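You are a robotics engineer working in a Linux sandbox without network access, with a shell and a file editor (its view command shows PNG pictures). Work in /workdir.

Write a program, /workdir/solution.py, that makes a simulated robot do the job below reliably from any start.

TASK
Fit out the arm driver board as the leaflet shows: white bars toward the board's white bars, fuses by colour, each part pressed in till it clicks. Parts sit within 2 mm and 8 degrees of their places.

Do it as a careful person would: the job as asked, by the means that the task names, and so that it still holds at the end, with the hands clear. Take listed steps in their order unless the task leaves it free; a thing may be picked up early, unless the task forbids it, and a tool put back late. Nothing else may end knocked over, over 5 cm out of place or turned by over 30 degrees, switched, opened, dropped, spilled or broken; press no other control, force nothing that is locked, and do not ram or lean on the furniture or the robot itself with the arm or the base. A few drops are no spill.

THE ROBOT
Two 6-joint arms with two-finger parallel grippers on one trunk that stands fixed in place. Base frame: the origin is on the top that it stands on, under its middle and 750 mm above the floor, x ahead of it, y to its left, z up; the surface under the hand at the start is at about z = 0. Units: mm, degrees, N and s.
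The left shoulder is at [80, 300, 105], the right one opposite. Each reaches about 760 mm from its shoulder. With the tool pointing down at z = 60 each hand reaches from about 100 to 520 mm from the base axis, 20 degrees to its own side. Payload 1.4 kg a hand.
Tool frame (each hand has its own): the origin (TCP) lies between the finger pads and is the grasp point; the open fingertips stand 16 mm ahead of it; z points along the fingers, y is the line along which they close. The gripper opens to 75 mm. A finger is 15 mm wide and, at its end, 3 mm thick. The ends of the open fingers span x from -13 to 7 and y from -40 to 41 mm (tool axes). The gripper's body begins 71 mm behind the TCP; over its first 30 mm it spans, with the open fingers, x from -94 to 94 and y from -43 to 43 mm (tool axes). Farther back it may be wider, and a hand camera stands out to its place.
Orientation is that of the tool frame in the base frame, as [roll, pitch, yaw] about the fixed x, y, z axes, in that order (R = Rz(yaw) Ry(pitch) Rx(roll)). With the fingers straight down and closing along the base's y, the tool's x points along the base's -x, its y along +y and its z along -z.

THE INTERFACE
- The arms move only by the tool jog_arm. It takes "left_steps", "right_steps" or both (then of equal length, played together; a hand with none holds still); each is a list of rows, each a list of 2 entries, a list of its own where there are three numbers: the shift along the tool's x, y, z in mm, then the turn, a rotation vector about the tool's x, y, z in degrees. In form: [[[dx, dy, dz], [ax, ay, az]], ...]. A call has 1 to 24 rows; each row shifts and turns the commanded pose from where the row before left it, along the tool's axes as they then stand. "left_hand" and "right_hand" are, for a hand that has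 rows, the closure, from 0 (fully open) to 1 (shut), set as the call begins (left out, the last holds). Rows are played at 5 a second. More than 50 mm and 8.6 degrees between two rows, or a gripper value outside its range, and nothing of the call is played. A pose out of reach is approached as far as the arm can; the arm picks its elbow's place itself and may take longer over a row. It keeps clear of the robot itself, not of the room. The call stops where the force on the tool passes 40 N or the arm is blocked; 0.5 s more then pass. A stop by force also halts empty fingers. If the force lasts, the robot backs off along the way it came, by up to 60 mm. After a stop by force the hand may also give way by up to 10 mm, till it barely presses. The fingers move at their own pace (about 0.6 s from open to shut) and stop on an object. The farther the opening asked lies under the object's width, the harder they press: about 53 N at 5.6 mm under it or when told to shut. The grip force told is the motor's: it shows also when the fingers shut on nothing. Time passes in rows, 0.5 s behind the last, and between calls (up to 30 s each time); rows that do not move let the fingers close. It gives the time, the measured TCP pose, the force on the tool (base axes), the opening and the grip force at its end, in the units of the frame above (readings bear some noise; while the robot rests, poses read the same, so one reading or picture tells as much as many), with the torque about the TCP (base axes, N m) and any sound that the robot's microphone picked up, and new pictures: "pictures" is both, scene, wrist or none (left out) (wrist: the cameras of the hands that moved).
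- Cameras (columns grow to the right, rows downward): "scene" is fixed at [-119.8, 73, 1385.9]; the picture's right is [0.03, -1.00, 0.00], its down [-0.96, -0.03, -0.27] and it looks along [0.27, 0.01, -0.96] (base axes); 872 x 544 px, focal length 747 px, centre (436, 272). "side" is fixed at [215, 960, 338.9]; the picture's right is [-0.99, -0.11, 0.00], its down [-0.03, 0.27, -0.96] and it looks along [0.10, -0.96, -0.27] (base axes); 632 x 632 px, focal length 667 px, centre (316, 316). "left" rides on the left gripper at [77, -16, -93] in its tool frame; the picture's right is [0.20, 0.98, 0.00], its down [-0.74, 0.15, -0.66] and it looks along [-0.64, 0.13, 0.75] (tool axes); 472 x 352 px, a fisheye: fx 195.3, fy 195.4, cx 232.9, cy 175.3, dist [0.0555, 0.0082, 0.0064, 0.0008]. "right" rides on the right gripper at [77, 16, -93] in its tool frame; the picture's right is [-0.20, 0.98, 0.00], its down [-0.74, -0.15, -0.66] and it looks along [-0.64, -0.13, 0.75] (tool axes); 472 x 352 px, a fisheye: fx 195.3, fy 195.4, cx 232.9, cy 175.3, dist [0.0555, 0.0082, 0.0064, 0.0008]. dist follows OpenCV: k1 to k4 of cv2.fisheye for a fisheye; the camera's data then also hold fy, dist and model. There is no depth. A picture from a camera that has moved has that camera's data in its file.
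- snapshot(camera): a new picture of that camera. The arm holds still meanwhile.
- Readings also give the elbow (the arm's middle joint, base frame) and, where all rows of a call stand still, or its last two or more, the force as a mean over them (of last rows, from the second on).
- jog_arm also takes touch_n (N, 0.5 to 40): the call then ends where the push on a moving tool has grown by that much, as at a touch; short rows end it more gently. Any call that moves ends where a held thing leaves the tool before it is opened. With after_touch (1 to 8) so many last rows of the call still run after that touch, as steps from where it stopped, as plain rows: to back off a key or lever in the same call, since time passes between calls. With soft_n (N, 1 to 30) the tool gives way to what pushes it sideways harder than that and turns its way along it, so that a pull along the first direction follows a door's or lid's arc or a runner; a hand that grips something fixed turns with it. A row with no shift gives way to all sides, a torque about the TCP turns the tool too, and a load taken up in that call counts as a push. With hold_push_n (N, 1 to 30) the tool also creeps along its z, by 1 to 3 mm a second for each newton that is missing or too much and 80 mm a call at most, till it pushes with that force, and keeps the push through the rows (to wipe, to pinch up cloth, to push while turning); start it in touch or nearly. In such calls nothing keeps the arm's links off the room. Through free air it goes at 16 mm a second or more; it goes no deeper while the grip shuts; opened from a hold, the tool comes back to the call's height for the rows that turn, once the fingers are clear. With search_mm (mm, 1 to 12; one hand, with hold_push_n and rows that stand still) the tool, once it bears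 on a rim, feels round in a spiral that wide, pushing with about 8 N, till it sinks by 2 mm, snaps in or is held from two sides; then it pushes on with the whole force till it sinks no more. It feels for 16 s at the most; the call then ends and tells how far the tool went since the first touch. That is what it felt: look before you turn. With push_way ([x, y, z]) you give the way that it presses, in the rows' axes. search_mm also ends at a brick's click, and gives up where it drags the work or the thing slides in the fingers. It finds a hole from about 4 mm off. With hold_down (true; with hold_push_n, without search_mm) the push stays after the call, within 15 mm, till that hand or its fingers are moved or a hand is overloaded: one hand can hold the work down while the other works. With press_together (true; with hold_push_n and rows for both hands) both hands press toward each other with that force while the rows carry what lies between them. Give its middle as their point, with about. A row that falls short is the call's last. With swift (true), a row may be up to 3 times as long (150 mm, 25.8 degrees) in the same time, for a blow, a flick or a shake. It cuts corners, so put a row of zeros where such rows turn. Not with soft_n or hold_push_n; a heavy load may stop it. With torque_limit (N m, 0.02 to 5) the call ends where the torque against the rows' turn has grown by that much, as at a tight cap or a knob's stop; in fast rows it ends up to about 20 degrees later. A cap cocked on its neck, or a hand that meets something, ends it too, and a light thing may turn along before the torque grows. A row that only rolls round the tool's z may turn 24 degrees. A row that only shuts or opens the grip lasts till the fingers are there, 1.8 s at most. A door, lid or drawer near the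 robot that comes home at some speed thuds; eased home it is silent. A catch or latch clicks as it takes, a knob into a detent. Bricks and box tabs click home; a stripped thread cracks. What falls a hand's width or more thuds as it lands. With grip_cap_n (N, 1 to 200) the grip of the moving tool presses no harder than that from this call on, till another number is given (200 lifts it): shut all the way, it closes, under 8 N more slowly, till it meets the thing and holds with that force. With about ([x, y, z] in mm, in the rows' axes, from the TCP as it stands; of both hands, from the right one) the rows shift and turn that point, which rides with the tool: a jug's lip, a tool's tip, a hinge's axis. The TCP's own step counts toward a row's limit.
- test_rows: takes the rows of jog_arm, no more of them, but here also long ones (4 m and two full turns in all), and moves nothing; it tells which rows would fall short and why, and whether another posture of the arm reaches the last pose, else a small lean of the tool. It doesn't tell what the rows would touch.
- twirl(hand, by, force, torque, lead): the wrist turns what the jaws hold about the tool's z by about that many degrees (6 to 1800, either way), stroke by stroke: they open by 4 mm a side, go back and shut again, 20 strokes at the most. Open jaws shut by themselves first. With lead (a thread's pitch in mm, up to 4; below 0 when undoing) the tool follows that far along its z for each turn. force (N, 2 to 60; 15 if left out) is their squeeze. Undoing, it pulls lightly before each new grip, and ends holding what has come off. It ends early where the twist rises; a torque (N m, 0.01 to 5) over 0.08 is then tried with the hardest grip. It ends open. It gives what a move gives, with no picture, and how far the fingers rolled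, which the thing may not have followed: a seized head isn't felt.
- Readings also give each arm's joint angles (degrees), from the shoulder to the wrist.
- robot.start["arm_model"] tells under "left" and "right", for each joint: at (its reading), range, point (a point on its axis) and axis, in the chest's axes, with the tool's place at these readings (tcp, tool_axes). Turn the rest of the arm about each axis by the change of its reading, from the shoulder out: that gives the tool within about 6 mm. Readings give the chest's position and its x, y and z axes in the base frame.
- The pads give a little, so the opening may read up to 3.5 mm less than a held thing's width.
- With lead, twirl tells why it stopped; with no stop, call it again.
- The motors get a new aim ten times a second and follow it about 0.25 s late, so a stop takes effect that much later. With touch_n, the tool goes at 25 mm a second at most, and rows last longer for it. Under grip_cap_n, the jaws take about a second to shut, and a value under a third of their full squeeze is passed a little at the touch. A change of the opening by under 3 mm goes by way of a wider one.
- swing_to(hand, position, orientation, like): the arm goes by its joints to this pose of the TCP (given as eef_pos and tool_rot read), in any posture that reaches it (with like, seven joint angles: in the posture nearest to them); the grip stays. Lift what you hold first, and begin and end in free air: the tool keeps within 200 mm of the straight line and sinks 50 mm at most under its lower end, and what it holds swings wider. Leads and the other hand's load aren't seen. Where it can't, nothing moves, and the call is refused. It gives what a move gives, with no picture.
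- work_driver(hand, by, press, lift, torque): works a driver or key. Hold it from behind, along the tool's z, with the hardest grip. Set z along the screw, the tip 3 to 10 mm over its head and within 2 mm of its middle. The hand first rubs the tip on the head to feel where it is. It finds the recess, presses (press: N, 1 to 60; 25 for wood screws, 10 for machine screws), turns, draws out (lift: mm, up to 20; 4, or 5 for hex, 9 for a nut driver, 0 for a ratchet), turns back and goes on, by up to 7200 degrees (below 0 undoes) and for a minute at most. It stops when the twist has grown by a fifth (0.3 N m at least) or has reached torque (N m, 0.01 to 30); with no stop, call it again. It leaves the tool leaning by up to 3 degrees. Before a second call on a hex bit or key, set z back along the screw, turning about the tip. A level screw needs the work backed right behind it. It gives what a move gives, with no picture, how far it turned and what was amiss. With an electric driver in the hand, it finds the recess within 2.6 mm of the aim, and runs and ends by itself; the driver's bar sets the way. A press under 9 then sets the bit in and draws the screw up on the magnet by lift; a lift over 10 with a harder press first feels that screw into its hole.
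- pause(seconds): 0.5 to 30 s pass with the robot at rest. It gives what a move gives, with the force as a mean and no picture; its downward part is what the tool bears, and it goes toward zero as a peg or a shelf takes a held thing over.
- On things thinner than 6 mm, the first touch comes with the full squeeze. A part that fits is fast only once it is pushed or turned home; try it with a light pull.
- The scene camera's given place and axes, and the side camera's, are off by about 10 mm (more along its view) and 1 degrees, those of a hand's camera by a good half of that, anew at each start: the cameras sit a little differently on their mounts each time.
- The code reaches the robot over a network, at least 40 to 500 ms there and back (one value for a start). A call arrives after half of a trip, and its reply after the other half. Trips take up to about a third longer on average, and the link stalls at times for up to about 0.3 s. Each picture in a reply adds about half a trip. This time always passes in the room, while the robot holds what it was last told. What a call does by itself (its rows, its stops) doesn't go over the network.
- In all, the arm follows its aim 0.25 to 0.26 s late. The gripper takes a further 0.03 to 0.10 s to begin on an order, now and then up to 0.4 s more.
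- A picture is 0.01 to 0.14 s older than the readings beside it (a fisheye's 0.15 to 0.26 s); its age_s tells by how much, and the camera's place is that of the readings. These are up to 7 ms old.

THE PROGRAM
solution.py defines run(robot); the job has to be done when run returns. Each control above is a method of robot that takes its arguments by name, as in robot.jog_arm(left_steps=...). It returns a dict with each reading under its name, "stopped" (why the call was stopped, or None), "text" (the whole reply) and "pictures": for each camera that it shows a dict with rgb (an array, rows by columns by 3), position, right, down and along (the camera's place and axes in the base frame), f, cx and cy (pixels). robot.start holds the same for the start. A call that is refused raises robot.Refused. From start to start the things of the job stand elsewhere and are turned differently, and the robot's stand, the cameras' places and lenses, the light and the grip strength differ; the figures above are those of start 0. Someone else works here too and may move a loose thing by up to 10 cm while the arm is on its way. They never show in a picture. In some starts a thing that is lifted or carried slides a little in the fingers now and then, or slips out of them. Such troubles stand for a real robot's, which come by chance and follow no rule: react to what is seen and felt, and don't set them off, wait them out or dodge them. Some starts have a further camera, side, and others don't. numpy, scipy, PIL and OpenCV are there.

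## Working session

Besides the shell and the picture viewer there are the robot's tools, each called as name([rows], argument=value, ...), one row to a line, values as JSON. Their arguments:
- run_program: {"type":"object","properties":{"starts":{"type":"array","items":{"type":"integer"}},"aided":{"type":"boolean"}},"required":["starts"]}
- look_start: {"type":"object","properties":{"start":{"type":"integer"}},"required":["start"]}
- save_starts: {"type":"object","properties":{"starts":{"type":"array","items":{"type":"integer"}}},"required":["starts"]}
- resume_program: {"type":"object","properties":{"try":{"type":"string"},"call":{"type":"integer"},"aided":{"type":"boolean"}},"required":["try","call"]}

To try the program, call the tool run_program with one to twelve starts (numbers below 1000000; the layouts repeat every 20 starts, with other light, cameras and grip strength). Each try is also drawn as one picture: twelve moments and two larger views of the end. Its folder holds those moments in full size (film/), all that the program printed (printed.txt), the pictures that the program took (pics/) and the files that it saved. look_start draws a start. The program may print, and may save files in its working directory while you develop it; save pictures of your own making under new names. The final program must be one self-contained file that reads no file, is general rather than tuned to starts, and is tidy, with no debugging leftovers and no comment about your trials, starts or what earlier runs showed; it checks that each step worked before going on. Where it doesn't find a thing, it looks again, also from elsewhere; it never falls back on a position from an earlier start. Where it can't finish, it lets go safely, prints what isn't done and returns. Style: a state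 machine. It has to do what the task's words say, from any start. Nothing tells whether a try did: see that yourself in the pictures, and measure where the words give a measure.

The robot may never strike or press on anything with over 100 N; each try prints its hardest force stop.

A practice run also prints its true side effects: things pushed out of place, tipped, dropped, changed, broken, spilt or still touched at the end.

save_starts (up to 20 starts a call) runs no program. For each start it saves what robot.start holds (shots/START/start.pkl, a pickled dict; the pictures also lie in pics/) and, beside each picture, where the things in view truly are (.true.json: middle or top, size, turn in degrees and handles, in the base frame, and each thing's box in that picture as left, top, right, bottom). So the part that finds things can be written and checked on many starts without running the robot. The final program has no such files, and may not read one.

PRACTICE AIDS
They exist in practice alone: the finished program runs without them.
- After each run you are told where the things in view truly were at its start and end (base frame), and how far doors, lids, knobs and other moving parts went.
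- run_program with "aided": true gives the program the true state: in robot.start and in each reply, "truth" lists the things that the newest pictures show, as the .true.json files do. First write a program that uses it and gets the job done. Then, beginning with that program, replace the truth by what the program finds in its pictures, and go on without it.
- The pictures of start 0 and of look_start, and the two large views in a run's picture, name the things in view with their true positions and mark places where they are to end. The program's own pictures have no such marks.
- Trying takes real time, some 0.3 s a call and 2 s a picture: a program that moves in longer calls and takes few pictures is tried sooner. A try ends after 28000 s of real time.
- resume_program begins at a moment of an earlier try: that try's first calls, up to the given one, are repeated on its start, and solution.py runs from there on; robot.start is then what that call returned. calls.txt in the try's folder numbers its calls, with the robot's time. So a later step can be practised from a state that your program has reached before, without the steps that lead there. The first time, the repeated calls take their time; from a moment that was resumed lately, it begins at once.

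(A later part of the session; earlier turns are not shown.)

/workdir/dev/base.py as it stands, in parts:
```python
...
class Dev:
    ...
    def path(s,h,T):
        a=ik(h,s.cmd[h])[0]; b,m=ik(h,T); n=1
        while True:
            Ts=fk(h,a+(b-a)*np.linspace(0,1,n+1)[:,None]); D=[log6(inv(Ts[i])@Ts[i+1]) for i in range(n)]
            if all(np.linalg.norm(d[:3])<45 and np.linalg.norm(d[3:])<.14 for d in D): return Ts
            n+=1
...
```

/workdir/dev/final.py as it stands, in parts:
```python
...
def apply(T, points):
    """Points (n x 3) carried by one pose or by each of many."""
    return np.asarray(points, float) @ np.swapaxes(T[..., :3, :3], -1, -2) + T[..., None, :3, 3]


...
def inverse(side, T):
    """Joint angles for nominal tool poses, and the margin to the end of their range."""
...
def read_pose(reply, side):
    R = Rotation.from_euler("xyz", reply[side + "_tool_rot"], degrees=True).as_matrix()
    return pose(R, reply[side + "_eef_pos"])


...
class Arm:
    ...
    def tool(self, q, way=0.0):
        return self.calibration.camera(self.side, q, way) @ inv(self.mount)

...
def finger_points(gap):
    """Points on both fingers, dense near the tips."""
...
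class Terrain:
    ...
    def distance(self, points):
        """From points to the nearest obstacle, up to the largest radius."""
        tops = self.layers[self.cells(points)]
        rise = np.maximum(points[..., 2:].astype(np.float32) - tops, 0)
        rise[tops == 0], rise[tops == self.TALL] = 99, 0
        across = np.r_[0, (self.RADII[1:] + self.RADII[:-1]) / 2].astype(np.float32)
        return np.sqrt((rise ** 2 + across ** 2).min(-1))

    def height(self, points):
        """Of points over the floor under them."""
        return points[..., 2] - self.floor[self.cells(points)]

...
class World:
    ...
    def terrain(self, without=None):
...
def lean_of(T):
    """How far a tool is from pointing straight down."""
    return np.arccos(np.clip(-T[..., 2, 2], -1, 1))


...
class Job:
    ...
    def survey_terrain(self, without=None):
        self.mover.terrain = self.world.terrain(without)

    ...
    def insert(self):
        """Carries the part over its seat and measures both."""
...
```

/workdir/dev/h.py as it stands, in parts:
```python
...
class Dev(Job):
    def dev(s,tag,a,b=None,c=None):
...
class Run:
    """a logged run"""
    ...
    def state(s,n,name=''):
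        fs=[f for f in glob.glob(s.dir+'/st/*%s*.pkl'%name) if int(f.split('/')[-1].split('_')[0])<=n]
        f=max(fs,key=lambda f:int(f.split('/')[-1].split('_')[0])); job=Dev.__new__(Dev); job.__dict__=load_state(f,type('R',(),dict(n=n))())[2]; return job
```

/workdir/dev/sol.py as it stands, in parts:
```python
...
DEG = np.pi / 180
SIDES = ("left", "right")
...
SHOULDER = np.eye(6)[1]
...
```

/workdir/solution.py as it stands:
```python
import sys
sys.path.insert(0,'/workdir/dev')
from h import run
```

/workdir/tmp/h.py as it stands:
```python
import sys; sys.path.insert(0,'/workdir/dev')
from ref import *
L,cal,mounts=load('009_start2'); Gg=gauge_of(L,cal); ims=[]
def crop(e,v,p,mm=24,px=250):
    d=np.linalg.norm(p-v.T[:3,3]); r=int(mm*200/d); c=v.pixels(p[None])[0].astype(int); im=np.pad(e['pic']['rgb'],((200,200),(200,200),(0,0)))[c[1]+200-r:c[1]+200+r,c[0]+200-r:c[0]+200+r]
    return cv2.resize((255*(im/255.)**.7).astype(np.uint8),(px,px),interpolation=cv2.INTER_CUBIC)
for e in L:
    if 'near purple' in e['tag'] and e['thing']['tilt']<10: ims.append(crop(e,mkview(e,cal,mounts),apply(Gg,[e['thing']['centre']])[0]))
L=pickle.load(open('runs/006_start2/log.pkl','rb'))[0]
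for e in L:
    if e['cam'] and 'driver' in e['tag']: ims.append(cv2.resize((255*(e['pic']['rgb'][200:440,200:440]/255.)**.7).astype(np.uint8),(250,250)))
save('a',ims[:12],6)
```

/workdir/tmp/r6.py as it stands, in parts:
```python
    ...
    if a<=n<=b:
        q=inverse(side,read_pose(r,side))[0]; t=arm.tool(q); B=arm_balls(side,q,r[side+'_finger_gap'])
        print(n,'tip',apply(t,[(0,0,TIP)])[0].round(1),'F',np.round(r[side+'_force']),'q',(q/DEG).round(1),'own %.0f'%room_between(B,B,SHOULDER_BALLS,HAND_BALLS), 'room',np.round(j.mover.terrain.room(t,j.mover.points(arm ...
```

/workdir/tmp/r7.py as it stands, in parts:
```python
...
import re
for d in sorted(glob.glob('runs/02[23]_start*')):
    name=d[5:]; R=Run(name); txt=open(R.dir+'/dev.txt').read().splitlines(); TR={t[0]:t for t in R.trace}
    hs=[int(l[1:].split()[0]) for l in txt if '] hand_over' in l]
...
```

View /workdir/tmp/s.png

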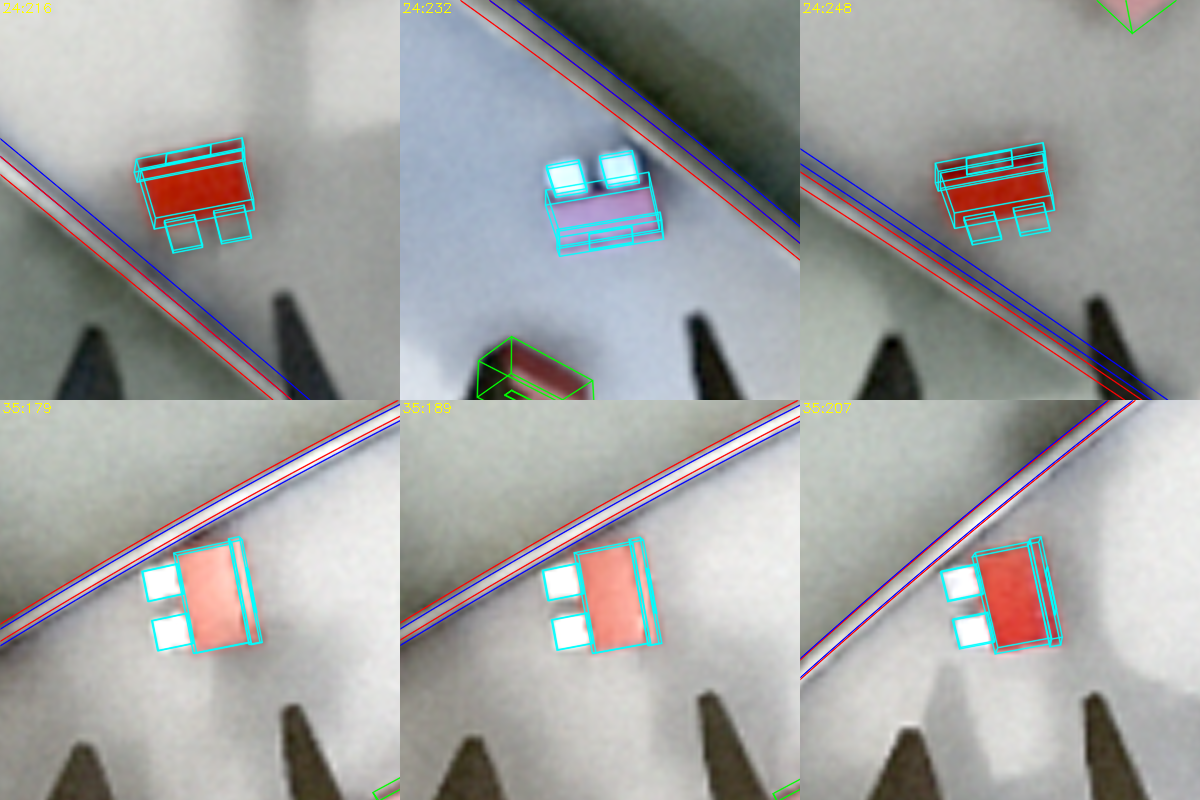

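```bash
cd /workdir; export OMP_NUM_THREADS=1 OPENBLAS_NUM_THREADS=1; grep -n "^TIP\|^TRAY_FLOOR\|TIP =" src/*.py; cat > tmp/r9.py <<'E'
import sys; sys.path.insert(0,'dev')
from h import *
rows=[]
for d in sorted(glob.glob('runs/02[23]_start*')):
    name=d[5:]; R=Run(name); txt=open(R.dir+'/dev.txt').read().splitlines(); TR={t[0]:t for t in R.trace}; out=[]
    for i,f in enumerate(R.F):
        if f[1]=='hover' and 'fuse' in f[2]:
            n=f[0]; at=[l for l in txt if (' at d' in l or ' hover ' in l and l[0]==' ') and int(l.split()[0])>n][:1]
            if not at or 'hover' in at[0]: continue
            na=int(at[0].split()[0]); j=R.state(na,'route' if 0 else 'decide'); j.survey_terrain(j.part); side=R.VN[n]['side']; arm=j.arms[SIDES.index(side)]; r=TR[na][3]
            q=inverse(side,read_pose(r,side))[0]; t=arm.tool(q,SHOULDER); g=r[side+'_finger_gap']; P=apply(t,finger_points(g))
            h=j.mover.terrain.height(P).min(); b=j.mover.terrain.distance(P).min(); ok=any(l.strip().startswith('%d held'%(na+2)) for l in txt)
            out.append('%.1f/%.0f/%.0f%s'%(h,min(b,9),r[side+'_force'][2],'' if ok else '!')); rows.append((h,b,r[side+'_force'][2],ok,lean_of(t)/DEG))
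    print(name,*out)
A=np.array(rows); m=(A[:,1]>5); print(np.percentile(A[m,0],[10,25,50,75,90]),m.sum())
E
python3 tmp/r9.py
```

```text
src/c_models.py:151:TIP = 15.0
022_start13 -0.3/9/6 0.2/9/4 0.3/6/5 -0.1/5/4 0.5/4/6 0.7/9/3
022_start14 -0.2/9/5 1.0/9/6 0.7/9/6 0.9/9/6 2.0/2/5 0.3/9/5
022_start15 2.6/2/8! 0.2/0/5! 0.2/6/5 0.6/3/6 1.7/9/4 0.1/9/5
022_start21 0.5/0/4 0.6/4/5 1.3/9/6 0.8/4/6
022_start3 3.5/5/1! 2.4/4/-0! 0.9/7/4 0.7/9/7 -0.7/7/5 6.0/2/6! 1.4/1/4 -0.5/9/4 0.9/9/6
022_start5 1.7/0/5 0.3/6/4 8.3/5/12! 1.4/4/5 0.9/8/6 0.4/9/4
022_start7 1.6/9/8 0.1/5/4 0.3/9/6 0.3/9/5 0.6/9/8 0.2/6/4
022_start9
023_start20 0.7/0/7 1.7/9/2 1.9/9/6
023_start22 1.6/8/7! 1.1/9/8 1.7/9/5 9.5/4/5! 8.9/4/4 2.5/4/8! 5.1/1/8! 1.0/2/5
023_start24 7.2/3/12! 7.6/3/12! 5.2/4/11! 0.8/3/3 0.7/7/6 0.1/9/6 0.8/9/4 3.5/4/10 0.5/9/4
023_start26 1.4/9/8 1.2/9/5 -0.2/6/5 0.4/9/4
023_start27 1.1/8/6 0.4/9/5 0.0/9/4 1.3/9/5 0.7/3/4
023_start29 1.4/0/10 2.4/2/6 2.1/6/5! 1.1/3/6
023_start32 1.9/6/8 1.7/9/5! 6.9/8/12! 1.7/6/7 1.1/4/4 1.7/9/6
023_start33 -0.4/9/6 0.8/9/7 0.5/4/3 1.5/9/6 1.4/4/7 0.9/9/7
023_start35 2.3/5/8! 2.4/4/7! 2.3/4/6! 5.0/4/11! 1.9/4/3 0.5/4/5 0.8/9/3! 1.2/9/7 0.0/7/6
023_start37 0.5/1/8 -0.2/9/5 1.2/6/6
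[-0.15  0.24  0.76  1.3   1.74] 61
```

```bash
cd /workdir; ls; wc -l src/*.py; cat build.sh use.sh
```

```text
build.sh
dev
fin.py
mont.py
pics
runs
shots
solution.py
src
start0
tmp
use.sh
   161 src/a_geometry.py
   370 src/b_vision.py
   168 src/c_models.py
   404 src/d_arm.py
   221 src/e_room.py
   216 src/f_find.py
   115 src/g_parts.py
   236 src/h_world.py
   262 src/i_plan.py
   644 src/j_job.py
  2797 total
#!/bin/bash
cd /workdir; cat src/*.py > dev/sol.py
#!/bin/bash
printf "import sys\nsys.path.insert(0,'/workdir/dev')\nfrom $1 import run\n" > /workdir/solution.py
```

```bash
cd /workdir; cat src/j_job.py
```

```text
# -------------------------------------------------------------------- the job

class Job:
    """The state machine.  Each state is a method that returns the next state, or None at the end."""

    PATIENCE = 30    # setbacks for each seat
    SECONDS = 12000  # for the whole job
    SLIPS = exp6([(x, 0, z, 0, turn * DEG, 0) for x, z, turn in ((0, 0, 0), (0, 4, 0), (4, 1, 0), (-4, 3, 0),
                                                                  (4, -4, 0), (0, 1, 12), (0, 1, -12))])

    def __init__(self, robot):
        self.calibration = Calibration({side: given_mount(robot.start, side) for side in SIDES})
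        self.world, self.mover = World(self.calibration), Mover(robot, self.calibration)
        self.planner, self.arms, self.ear = Planner(self.mover, self.world), self.mover.arms, self.mover.ear
        self.troubles = Stopped, Blocked, robot.Refused, ValueError, cv2.error
        self.kind = self.part = self.plan = self.board = self.target = self.last_seen = self.disputed = None
        self.holder = self.held = self.width = self.watcher = None
        self.parked, self.setbacks, self.failed, self.missed, self.doubtful = set(), Counter(), [], [], []
        self.tries = self.reviews = 0

    def run(self):
        state = self.survey
        while state:
            if self.setbacks[self.kind] > 4 * self.PATIENCE or self.arms[0].reply["time_s"] > self.SECONDS:
                state = self.abandon
            state = self.step(state)
        missing = [seat.kind.name for seat in self.world.seats if not seat.taken]
        print("Not fitted: " + ", ".join(missing) if missing else "All parts are fitted.")

    def step(self, state):
        try:
            return state()
        except self.troubles as trouble:
            self.setback(f"{state.__name__}: {trouble}")
            return self.recover

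    # ---- helpers

    def setback(self, reason, weight=1):
        print(f"{self.kind.name if self.kind else 'table'}: {reason}")
        self.setbacks[self.kind] += weight

    def given_up(self, kind):
        return self.setbacks[kind] > self.PATIENCE * (np.sqrt(len(kind.seats)) if kind else 1)

    def survey_terrain(self, without=None):
        self.mover.terrain = self.world.terrain(without)

    def park(self, arm):
        if arm.side not in self.parked:
            out = 1 if arm.side == "left" else -1
            self.mover.travel(arm, arm.joints(tool_pose((250, 480 * out, 170), 45 * out * DEG, -20 * DEG))[0])
            self.parked.add(arm.side)

    def use(self, arm):
        """Gets the other arm out of the way."""
        self.watcher = None
        self.parked.discard(arm.side)
        self.park(self.mover.other(arm))

    def nearest_arm(self, point):
        return min(self.arms, key=lambda arm: np.linalg.norm(point - ARM_FOOT[arm.side]) + 100 * (arm.side in self.parked))

    def cover(self, arm, points, count, distances=(200, 380)):
        """Takes pictures that together show the points well."""
        self.use(arm)
        seen, views = np.zeros(len(points)), []
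        for _ in range(count):
            q, cameras = self.mover.vantages(arm, points, distances, 5000)
            gain = (np.exp(-2 * seen) * (1 - np.exp(-2 * self.mover.sharpness(arm, cameras, points) ** 2))).sum(1)
            views.append(self.mover.look_from_best(arm, q, gain / gain.max(), 10))
            seen += self.mover.sharpness(arm, views[-1].T, points) ** 2
            self.world.register(views[-1])
        return views

    def study_board(self, arm, views, count):
        """Looks at the board from postures unlike those so far."""
        self.use(arm)
        for _ in range(count):
            points = apply(self.world.place(self.world.board), grid((-80, 81), (-60, 61), 40, 15).reshape(-1, 3))
            q, cameras = self.mover.vantages(arm, points.mean(0)[None], (150, 330))
            known = [view.q for view in views if view.side == arm.side] + [arm.q]
            novelty = np.linalg.norm(q[:, None] - known, axis=2).min(1)
            sharpness = np.minimum(self.mover.sharpness(arm, cameras, points), 0.9).mean(1)
            views.append(self.mover.look_from_best(arm, q, sharpness + 0.4 * np.minimum(novelty, 1.2)))
            self.world.register(views[-1])

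    def look_at(self, point, radius, views, side=(0, 0, 1), square=0.75):
        """Adds a near view of what lies around a point, from a new direction that is fairly square to a side."""
        arm, ring = self.nearest_arm(point), point + radius * sphere(12) * (1, 1, 0.4)
        self.use(arm)
        q, cameras = self.mover.vantages(arm, point[None], (90, 230), 6000)
        eyes = cameras[:, :3, 3]
        distance = np.linalg.norm(eyes - point, axis=1)
        ways = (eyes - point) / distance[:, None]
        shown = (self.mover.sharpness(arm, cameras, ring) > 0).mean(1) + self.mover.terrain.in_sight(point, eyes)
        scores = 2 * shown + np.minimum(130 / distance, 1) + 2 * np.minimum(ways @ side, square)
        if views:
            known = np.array([(view.T[:3, 3] - point) / np.linalg.norm(view.T[:3, 3] - point) for view in views])
            scores += np.minimum(np.linalg.norm(ways[:, None] - known, axis=-1).min(1), 0.7)
        view = self.mover.look_from_best(arm, q, scores, 12)
        self.world.register(view)
        views = views + [view.hide(*view.fingers, 4)]
        self.world.refresh(views)
        return views

    def look_closely(self, point, radius):
        """Takes two steep, near pictures from different sides of what lies around a point."""
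        return self.look_at(point, radius, self.look_at(point, radius, [], square=0.92))

    def carry(self, arm, held):
        """Notes which arm has the part, and the part's pose in its tool's frame."""
        for each in self.arms:
            each.load = apply(held, self.kind.corners) if each is arm else np.zeros((0, 3))
        self.holder, self.held = arm, held

    def in_hand(self, slack=1):
        """The hold on the part as it is now."""
        return Hold(self.holder, Grasp(inv(self.held), self.width, slack=slack), self.width, 0)

    def slipped(self):
        """Whether the part is no longer held as it was when the plan was made."""
        distance, angle = gap_between(inv(self.plan.put.grasp.T), self.held)
        return distance > 4 or angle > 6 * DEG or self.holder.gap < self.width - 3.2

    def grip(self, hold, T):
        """Shuts the fingers on the part at T.  Returns its pose in the tool's frame, or None if they missed."""
        arm, grasp = hold.arm, hold.grasp
        error = log6(inv(arm.T) @ T @ grasp.T)
        self.dev("at", arm.T, T @ grasp.T) #DEV
        if np.linalg.norm(error[:3]) > 4.5:
            self.setback("the fingers did not get to their place")
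        else:
            arm.stay(5, gap=0)
            self.dev("grip", "gap %.1f of %.1f" % (arm.gap, grasp.width)) #DEV
            if -3.2 < arm.gap - grasp.width < 1.8:
                return exp6(error * (1, 0, 1, 0, 1, 0)) @ inv(grasp.T)
            self.setback(f"the fingers stopped at {arm.gap:.1f} mm, not at {grasp.width:.1f} mm")
        self.leave(arm, hold.gap)
        return None

    def lift(self, **options):
        return self.holder.slide(UP @ self.holder.T, free=False, **options)

    def leave(self, arm, gap):
        """Opens the fingers and draws them back.  Returns the view from there."""
        arm.stay(3, gap=gap)
        return arm.slide(arm.T @ BACK, free=False, still=2, pictures="wrist")

    def see_held(self, view, doubt=1.0, scenery=(), others=(), check=False):
        """Measures the part's pose in the hand.  It may have slid, but stays flat against the pads."""
        tool, pads, views = view.fingers[1], shift(z=10), [view, *others]

        def fitted(held, mm, degrees):
            return fit(views, self.kind.model, tool @ held, carried_spread(inv(pads) @ held, mm, degrees),
                       ((2, 3), (1, 6)), [view.fingers, *scenery], stiffness=2, wobble=[0] + [0.25] * len(others))

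        found = fitted(self.held, doubt * np.array([0.4, 0.2, 0.4]), doubt * np.array([0.4, 1, 0.4]))
        slid = max((fitted(pads @ slip @ inv(pads) @ self.held, (3, 0.4, 3), (0.7, 8, 0.7)) for slip in self.SLIPS),
                   key=lambda each: each.explained)
        self.dev("held", found, tool @ self.held, slid) #DEV
        surely = slid.explained > 1.1 * found.explained + (10 if others else 45)
        self.carry(self.holder, inv(tool) @ (slid if surely else found).T)
        if check and self.holder.gap > 0.6:
            self.check_turn(views, tool @ self.held, [view.fingers, *scenery])

    def check_turn(self, views, T, scenery):
        """Sets the hold right if views of the part at T show it to be another way round.  Tells whether they do."""
        turn = self.kind.mistake(views, T, scenery, self.held[1, :3])
        if turn is not None:
            self.setback("it is held another way round", 0.5)
            self.carry(self.holder, self.held @ turn)
        return turn is not None

    def see_board(self, view, T):
        """Measures the board's pose past the fingers and the part at T.  Returns the fit, or None."""
        found = self.world.board.match(view.hide(*view.fingers, 4).hide(self.kind.model, T, 4), self.board, 0.15)
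        self.dev("board", found, self.board) #DEV
        if found:
            self.board = found.T
        return found

    def watch(self, arm, T):
        """The watcher's view of a part at T, if there is one, with its camera set right by the board."""
        if not self.watcher:
            return []
        view = self.watcher.stay(1, pictures="wrist")
        view = view.hide(*view.fingers, 4).hide(Model(hand_solids(arm.side, arm.gap)[-2:]), arm.T, 4)
        return self.world.pinned(view, view.hide(Model(finger_solids(arm.gap)), arm.T, 5).hide(self.kind.model, T, 5), self.board)

    def see_both(self, view, watched=True):
        """Measures the board and the part over it; False if the board is not there any more."""
        before, T = self.board, view.fingers[1] @ self.held
        if not self.see_board(view, T) or gap_between(before @ self.plan.goal, self.board @ self.plan.goal)[0] > 8:
            return False
        others = self.watch(self.holder, T) if watched else []
        self.see_held(view, 2.5 if others else 0.7, [(self.world.board.model, self.board)], others, watched)
        self.dev("offset", self.offset() / spread(1, 1)) #DEV
        return True

    def see_offered(self, view, T, across, along):
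        """Measures the pose of the part in the other hand; it is within some mm of T across and along the sight."""
        giver, sight = self.holder, pose(turns([self.kind.middle(T) - view.T[:3, 3]], 1)[0])
        view, start = view.hide(palm_model(giver.gap), T @ inv(self.held), 6), T
        sigma = carried_spread(sight @ pose(T[:3, :3]) @ shift(*-self.kind.centre), (across, across, along), 1.2)
        for levels in (((3, 3), (2, 4)), ((2, 2), (1, 6))):
            fingers = Model(finger_solids(giver.gap)), T @ inv(self.held)
            found = fit([view], self.kind.model, start, sigma, levels, [view.fingers, fingers], stiffness=2)
            T = found.T
        self.dev("offered", found, start) #DEV
        return T

    def offset(self):
        """Of the part in hand from its seat."""
        return log6(inv(self.board @ self.plan.goal) @ self.holder.T @ self.held)

    def over_seat(self, height, x=0.0, y=0.0):
        """The tool's pose with the part's pins at a height over their socket."""
        return self.board @ self.plan.goal @ shift(x, y, self.kind.travel + height) @ inv(self.held)

    def aim(self):
        """Where to set the pins: at the offset that is likeliest to fit, given those that did not."""
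        offsets = grid((-3, 3.1), (-3, 3.1), 0.3).reshape(-1, 3)[:, :2]

        def fits(others):
            return np.exp(-(np.linalg.norm(offsets[:, None] - np.reshape(others, (-1, 2)), axis=-1) / 1.3) ** 3)

        belief = np.exp(-(offsets ** 2).sum(1) / 2) * (1 - 0.7 * fits(self.missed)).prod(1)
        return offsets[(fits(offsets) @ belief).argmax()]

    def free_seats(self):
        return [seat for seat in self.world.seats if seat.kind is self.kind and not seat.taken]

    # ---- states: finding things

    def survey(self):
        """Finds the board, the trays, the leaflet and the parts, and calibrates the arms by them."""
        world, views = self.world, []
        self.survey_terrain()
        for arm, out in zip(self.arms, (1, -1)):
            if arm.gap < arm.OPEN - 2:
                self.park(arm)
                arm.stay(3, gap=arm.OPEN)
            points = grid((90, 600), (-40, 640), 35, 10).reshape(-1, 3) * (1, out, 1)
            views += self.cover(arm, points[np.linalg.norm(points - ARM_FOOT[arm.side], axis=1) > 70], 7)
            if not arm.measured:
                arm.find_fingers(views[-7:])
                arm.note_lens()
        if not world.complete():
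            self.setback("the board or a tray was not found", 8)
            return self.finish if self.given_up(self.kind) else self.survey
        world.refresh(views)
        leaflet = find_leaflet([view.hide(*view.fingers, 8) for view in views])
        world.leaflet = world.leaflet if leaflet is None else leaflet
        self.survey_terrain()
        for arm in self.arms[::-1]:
            self.study_board(arm, views, 3)
        world.refresh(views)
        world.spot_parts([view.hide(*view.fingers, 8) for view in views], (70, 620), np.add(world.sides(), (-80, 80)))
        return self.choose

    def choose(self):
        """Takes a part of the first step of the leaflet that is not done."""
        if self.doubtful:
            return self.inspect
        kinds = [seat.kind for seat in self.world.seats if not seat.taken and not self.given_up(seat.kind)]
        if not kinds:
            return self.review
        self.kind = min(kinds, key=lambda kind: (kind.step, self.setbacks[kind] // 8))
        parts = [part for part in self.world.parts if part.kind is self.kind]
        if not parts:
            self.setback("none is in sight", 5)
            return self.survey
        self.part = min(parts, key=lambda part: (part.misses, -part.score))
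        return self.locate

    def locate(self):
        """Measures the part and its neighbours from near."""
        world, part = self.world, self.part
        if self.given_up(self.kind):
            return self.choose
        self.survey_terrain()
        views = self.look_closely(part.middle, part.kind.radius + 8)
        poses = world.measure(part, views, self.mover.terrain)
        for top in [T[:3, 2] for T in poses[:2]] or [(0, 0, 1)]:
            if len(poses) != 1:
                views = self.look_at(part.middle, part.kind.radius + 8, views, top)
                poses = world.measure(part, views, self.mover.terrain)
        if not poses:
            self.setback("it is not where it was")
            world.parts.remove(part)
            self.last_seen = part.middle
< truncated lines 295-325 >
...s and part.misses < 2:
            picks = planner.picks([replace(grasp, slack=1) for grasp in part.kind.grasps], part.T)
        if not picks or part.misses > 3:
            return self.drag
        for pick in picks:
            pick.cost += sum(pick.arm is other.arm and pick.grasp.T[:3, 1] @ other.grasp.T[:3, 1] > 0.9
                             for other in self.failed)
        self.plan = planner.plan(part.kind, part.T, sorted(picks, key=lambda pick: pick.cost), self.free_seats())
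        if not self.plan:
            self.setback("no way to its seat as it lies", 2)
            pick = min(picks, key=lambda pick: pick.cost - 4 * min(lean_of(part.T @ pick.grasp.T), 0.55))
            self.plan = planner.anywhere(part.kind, pick)
        self.dev("plan", self.plan) #DEV
        return self.hover

    def drag(self):
        """Draws the part a little way with the shut fingertips on its top."""
        part, tip = self.part, (0, 0, TIP)
        self.setback("it cannot be taken where it lies", 2)
        part.misses = 0
        arm, start, way = self.planner.drag(part)
        self.survey_terrain()
        self.use(arm)
        self.mover.travel(arm, arm.joints(start @ BACK)[0], gap=0, still=3)
        arm.slide(start @ shift(z=-18))
        arm.halt_over(start, 5)
        arm.settle(start, tip, 1, 3)
        arm.slide(shift(*way) @ arm.T, 4, free=False, still=2, lead=arm.give(arm.q, tip, way / 16 - (0, 0, 3)))
        arm.lower(-10 / arm.lever(arm.T))
        arm.slide(UP @ arm.T, free=False)
        part.T, part.exact = shift(*way / 2) @ part.T, False
        return self.locate

    def hover(self):
        """Checks from just over the part that it still lies as it was seen."""
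        part, hold = self.part, self.plan.pick
        arm, kind = hold.arm, part.kind
        self.survey_terrain()
        self.use(arm)
        view = self.mover.travel(arm, arm.joints(part.T @ hold.grasp.T @ BACK)[0], gap=hold.gap, still=3, pictures="wrist")
        scenery = [*self.world.scenery(part), view.fingers]
        found = fit([view], kind.model, part.T, carried_spread(pose(part.T[:3, :3]), (2.5, 2.5, 0.7), (1, 1, 2.5)),
                    ((2, 4), (1, 6)), scenery, stiffness=2)
        self.dev("hover", found, part.T) #DEV
        settled = self.disputed is not None and np.linalg.norm(self.disputed - part.middle) < 5
        if found.hidden:
            return self.pick
        self.disputed = part.middle
        if found.support < 0.35 or found.merit < 300 or gap_between(part.T, found.T)[0] > 7:
            if settled:
                return self.pick
            self.setback("it seems to have moved")
            return self.locate
        part.T = found.T
        turn = None if settled else kind.mistake([view], part.T, scenery)
        if turn is None:
            return self.pick
        self.setback("it lies another way round", 0.5)
        part.T = part.T @ turn
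        return self.decide

    def pick(self):
        """Takes the part and lifts it."""
        part, hold, arm = self.part, self.plan.pick, self.plan.pick.arm
        part.misses, self.failed, self.disputed, self.tries = part.misses + 1, self.failed + [hold], None, 0
        target = part.T @ hold.grasp.T
        on_floor = self.mover.terrain.height(apply(target, finger_points(hold.grasp.width))).min() < 1.5
        arm.slide(target @ shift(z=-18))
        arm.halt_over(target, 5)
        arm.settle(target, (0, 0, TIP), 0.4 + 0.08 * (hold.gap - hold.grasp.width), 3.5 * on_floor)
        held = self.grip(hold, part.T)
        if held is None:
            return self.locate
        self.world.parts.remove(part)
        self.carry(arm, held)
        self.width = hold.grasp.width
        self.survey_terrain()
        self.ear.clicked = False
        self.see_held(self.lift(still=2, pictures="wrist"), 3, check=True)
        return self.route

    def route(self):
        """Chooses what to do with the part as it is held now."""
        if self.holder.gap < 0.6:
            return self.lose
        self.survey_terrain()
        if self.holder.gap < self.width - 3.2 or self.given_up(self.kind):
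            self.setback("it cannot go on as it is held", 2)
            return self.let_go
        self.plan = self.planner.plan(self.kind, self.part.T, [self.in_hand()], self.free_seats())
        self.dev("plan", self.plan) #DEV
        if not self.plan:
            self.setback("no way to its seat as it is held", 2)
            return self.let_go
        if self.plan.station is not None:
            return self.hand_over
        return self.insert if self.plan.seat else self.set_down

    def hand_over(self):
        """One hand holds the part out, and the other takes it."""
        giver, hold = self.holder, self.plan.put
        taker, play = hold.arm, hold.grasp.width + 9
        self.use(giver)
        view = self.mover.travel(giver, giver.joints(self.plan.station @ inv(self.held))[0], still=2, pictures="wrist")
        self.see_held(view, check=True)
        distance, angle = gap_between(inv(self.plan.pick.grasp.T), self.held)
        if distance > 4 or angle > 6 * DEG or giver.gap < self.width - 3.2:
            self.setback("it has slid in the fingers", 0.5)
            return self.route
        self.parked.clear()
        T = giver.T @ self.held
        view = self.mover.travel(taker, taker.over(T @ hold.grasp.T, 70), gap=play, still=3, pictures="wrist")
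        T = self.see_offered(view, T, 3, 0.7)
        offering = T @ inv(self.held)
        if self.check_turn([view.hide(palm_model(giver.gap), offering, 6)], T,
                           [view.fingers, (Model(finger_solids(giver.gap)), offering)]):
            return self.route
        T = self.see_offered(taker.halt_over(T @ hold.grasp.T, 26, still=2, pictures="wrist"), T, 1.2, 0.4)
        taker.settle(T @ hold.grasp.T, (0, 0, TIP), 0.5)
        held = self.grip(hold, T)
        if held is None:
            taker.halt_over(T @ hold.grasp.T, 80)
            return self.route
        self.carry(taker, held)
        self.width, opening = hold.grasp.width, self.width + 9
        giver.stay(3, gap=opening)
        giver.slide(giver.T @ shift(z=-70), free=False)
        self.see_held(taker.stay(1, pictures="wrist"), 3, check=True)
        return self.route

    def set_down(self):
        """Puts the part down on free ground."""
        arm, goal = self.holder, self.plan.goal
        self.use(arm)
        self.see_held(self.mover.travel(arm, arm.joints(UP @ goal @ inv(self.held))[0], still=2, pictures="wrist"))
        if arm.gap < 0.6:
            return self.lose
        arm.halt_over(goal @ inv(self.held), 5)
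        arm.settle(goal @ inv(self.held), self.held[:3, 3], 3, 1.5)
        self.part = Part(self.kind, goal, self.part.score)
        self.world.parts.append(self.part)
        self.carry(None, None)
        self.leave(arm, self.plan.put.gap)
        return self.locate

    def let_go(self):
        """Puts the part down wherever that can be done."""
        self.plan = self.planner.anywhere(self.kind, self.in_hand())
        return self.set_down

    def lose(self):
        """Notes that the part has fallen."""
        self.setback("it slipped out of the fingers")
        self.world.dropped.add(self.kind)
        self.last_seen = self.holder.T[:3, 3]
        self.carry(None, None)
        return self.survey if self.last_seen[2] > 250 else self.search

    # ---- states: fitting a part

    def insert(self):
        """Carries the part over its seat and measures both."""
        arm, world = self.holder, self.world
        self.use(arm)
        self.board = expected = world.place(world.board)
        view = self.mover.travel(arm, arm.joints(self.over_seat(30))[0], still=2, pictures="wrist")
        found = self.see_board(view, view.fingers[1] @ self.held)
        if not found:
            return self.find_board
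        self.board = world.learn(world.board, view, found)
        self.see_held(view, 1, [(world.board.model, self.board)])
        self.missed = []
        distance, angle = gap_between(expected @ self.plan.goal, self.board @ self.plan.goal)
        if distance < 8 and angle < 5 * DEG and not self.slipped():
            return self.post_watcher
        self.setback("the board or the part has shifted", 0.5)
        return self.route

    def post_watcher(self):
        """Brings the free hand to where its camera shows the part and its seat from another side."""
        watcher, tool = self.mover.other(self.holder), self.over_seat(3)
        self.survey_terrain()
        q, scores = self.planner.lookouts(self.holder, tool, apply(tool @ self.held, self.kind.corners))
        self.parked.discard(watcher.side)
        self.watcher = watcher
        if not self.mover.go_to_best(watcher, q[scores > 0.15], scores[scores > 0.15], 14):
            self.use(self.holder)
        self.dev("lookout", "%d, best %.2f, at %s" % (len(q), scores.max(initial=0), (watcher.T @ watcher.mount)[:3, 3] - tool[:3, 3])) #DEV
        return self.approach

    def approach(self):
        """Brings the pins to just over their socket."""
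        self.holder.halt_over(self.over_seat(0), 7, still=2, pictures="wrist")
        return self.align

    def align(self):
        """Measures the part against its socket, and sets the wrist so that the pins will meet their slots."""
        arm = self.holder
        self.tries += 1
        if not self.see_both(arm.view()):
            self.setback("the board has moved")
            self.lift()
            return self.route
        error = self.offset()
        if self.slipped() or self.tries > 10:
            self.setback("it has to be held otherwise", 0.5)
            self.lift()
            return self.let_go if self.tries > 10 else self.route
        rise = error[2] - self.kind.travel
        if np.linalg.norm(error[:2]) > 6 or rise > 16 or np.linalg.norm(error[3:5]) > 4 * DEG:
            arm.slide(shift(z=max(18 - rise, 4)) @ arm.T, free=False)
            return self.approach
        if rise < 4:
            arm.lower((rise - 7) / arm.lever(arm.T))
        self.target = self.over_seat(0, *self.aim())
        arm.trim(self.target, self.held[:3, 3], 0.45)
        return self.press

    def press(self):
        """Presses the part in: harder only if it is seen to have entered its socket."""
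        arm, board, pins, down = self.holder, self.board, self.held[:3, 3], -self.board[:3, 2]
        self.dev("aim", "%s left %s" % (self.aim(), (arm.miss(self.target, pins) * (0, 0, 0, 240, 170, 57))[3:])) #DEV
        view = arm.lower(arm.miss(self.target, pins)[1], pins, 22 * down, pictures="wrist")
        self.dev("push", "offset %s force %s" % (self.offset() / spread(1, 1), arm.reply[arm.side + "_force"])) #DEV
        if not self.ear.clicked and self.see_both(view, watched=False):
            error = self.offset()
            self.missed.append(error[:2])
            if error[2] < self.kind.travel - 1.3 and np.linalg.norm(error[:2]) < 2:
                arm.press_on(pins, 8 * down)
                self.dev("more", "offset %s force %s" % (self.offset() / spread(1, 1), arm.reply[arm.side + "_force"])) #DEV
        self.board = board
        arm.lower(0)
        if self.ear.clicked:
            return self.release
        self.setback("it did not click", 0.5)
        arm.lower((self.offset()[2] - self.kind.travel - 8) / arm.lever(arm.T), pictures="wrist")
        return self.release if self.ear.clicked else self.align

    def release(self):
        """Lets go of the part and checks that it stays in its seat."""
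        arm, seat, world = self.holder, self.plan.seat, self.world
        self.carry(None, None)
        self.failed, self.doubtful = [], [seat]
        world.mark(seat, True)
        view = self.leave(arm, self.plan.put.gap)
        view = view.hide(*view.fingers, 3)
        views = world.pinned(view, view, self.board) + self.watch(arm, self.board @ seat.T)
        if self.ear.clicked and world.shows_fitted(views, self.board, seat):
            self.doubtful = []
        self.ear.clicked = False
        return self.choose

    def inspect(self):
        """Takes a close look at a seat that is in doubt.  If its part is not right, that counts as a loose one."""
        seat, world = self.doubtful.pop(), self.world
        self.survey_terrain()
        for _ in range(2):
            self.last_seen = seat.kind.middle(world.place(world.board) @ seat.T)
            views = self.look_closely(self.last_seen, 60)
            board = world.place(world.board)
            views = [pinned for view in views for pinned in world.pinned(view, view, board)]
            if not views or world.shows_fitted(views, board, seat):
                return self.choose
        self.kind = seat.kind
        self.setback("it is not in its seat", 3)
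        world.mark(seat, False)
        world.dropped.add(seat.kind)
        return self.search

    def recover(self):
        """Frees the hands after a stop, and goes on with whatever is in hand."""
        for arm in sorted(self.arms, key=lambda arm: (arm is self.holder, -arm.T[2, 3])):
            if arm.adrift:
                arm.resync()
            if arm is self.holder and self.ear.clicked and self.plan and self.plan.seat:
                return self.release
            at_work = arm.T[2, 3] < 65 or gap_between(*(each.T for each in self.arms))[0] < 80
            with contextlib.suppress(Stopped):
                if at_work and arm is self.holder:
                    self.lift()
                elif at_work and arm is not self.watcher:
                    self.leave(arm, min(arm.gap + 6, arm.OPEN))
            self.mover.ease(arm)
        if self.holder:
            return self.route
        return self.choose if self.world.complete() else self.survey

    # ---- states: the end

    def review(self):
        """Looks over all the seats once more."""
        world = self.world
        if self.reviews == 2:
            return self.finish
        self.reviews += 1
        self.survey_terrain()
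        views = self.look_closely(world.place(world.board)[:3, 3] + (0, 0, 30), 105)
        board = world.place(world.board)
        views = [pinned for view in views for pinned in world.pinned(view, view, board)]
        self.doubtful = [seat for seat in world.seats if seat.taken and not world.shows_fitted(views, board, seat)]
        return self.inspect if self.doubtful else self.finish

    def finish(self):
        """Takes both hands clear."""
        self.survey_terrain()
        for arm in sorted(self.arms, key=lambda arm: -arm.T[2, 3]):
            self.park(arm)

    def abandon(self):
        """Puts down what is held and takes the hands clear, as far as that can be done."""
        with contextlib.suppress(*self.troubles):
            if self.holder:
                self.let_go()
                self.set_down()
        with contextlib.suppress(*self.troubles):
            self.finish()


def run(robot):
    Job(robot).run()
```

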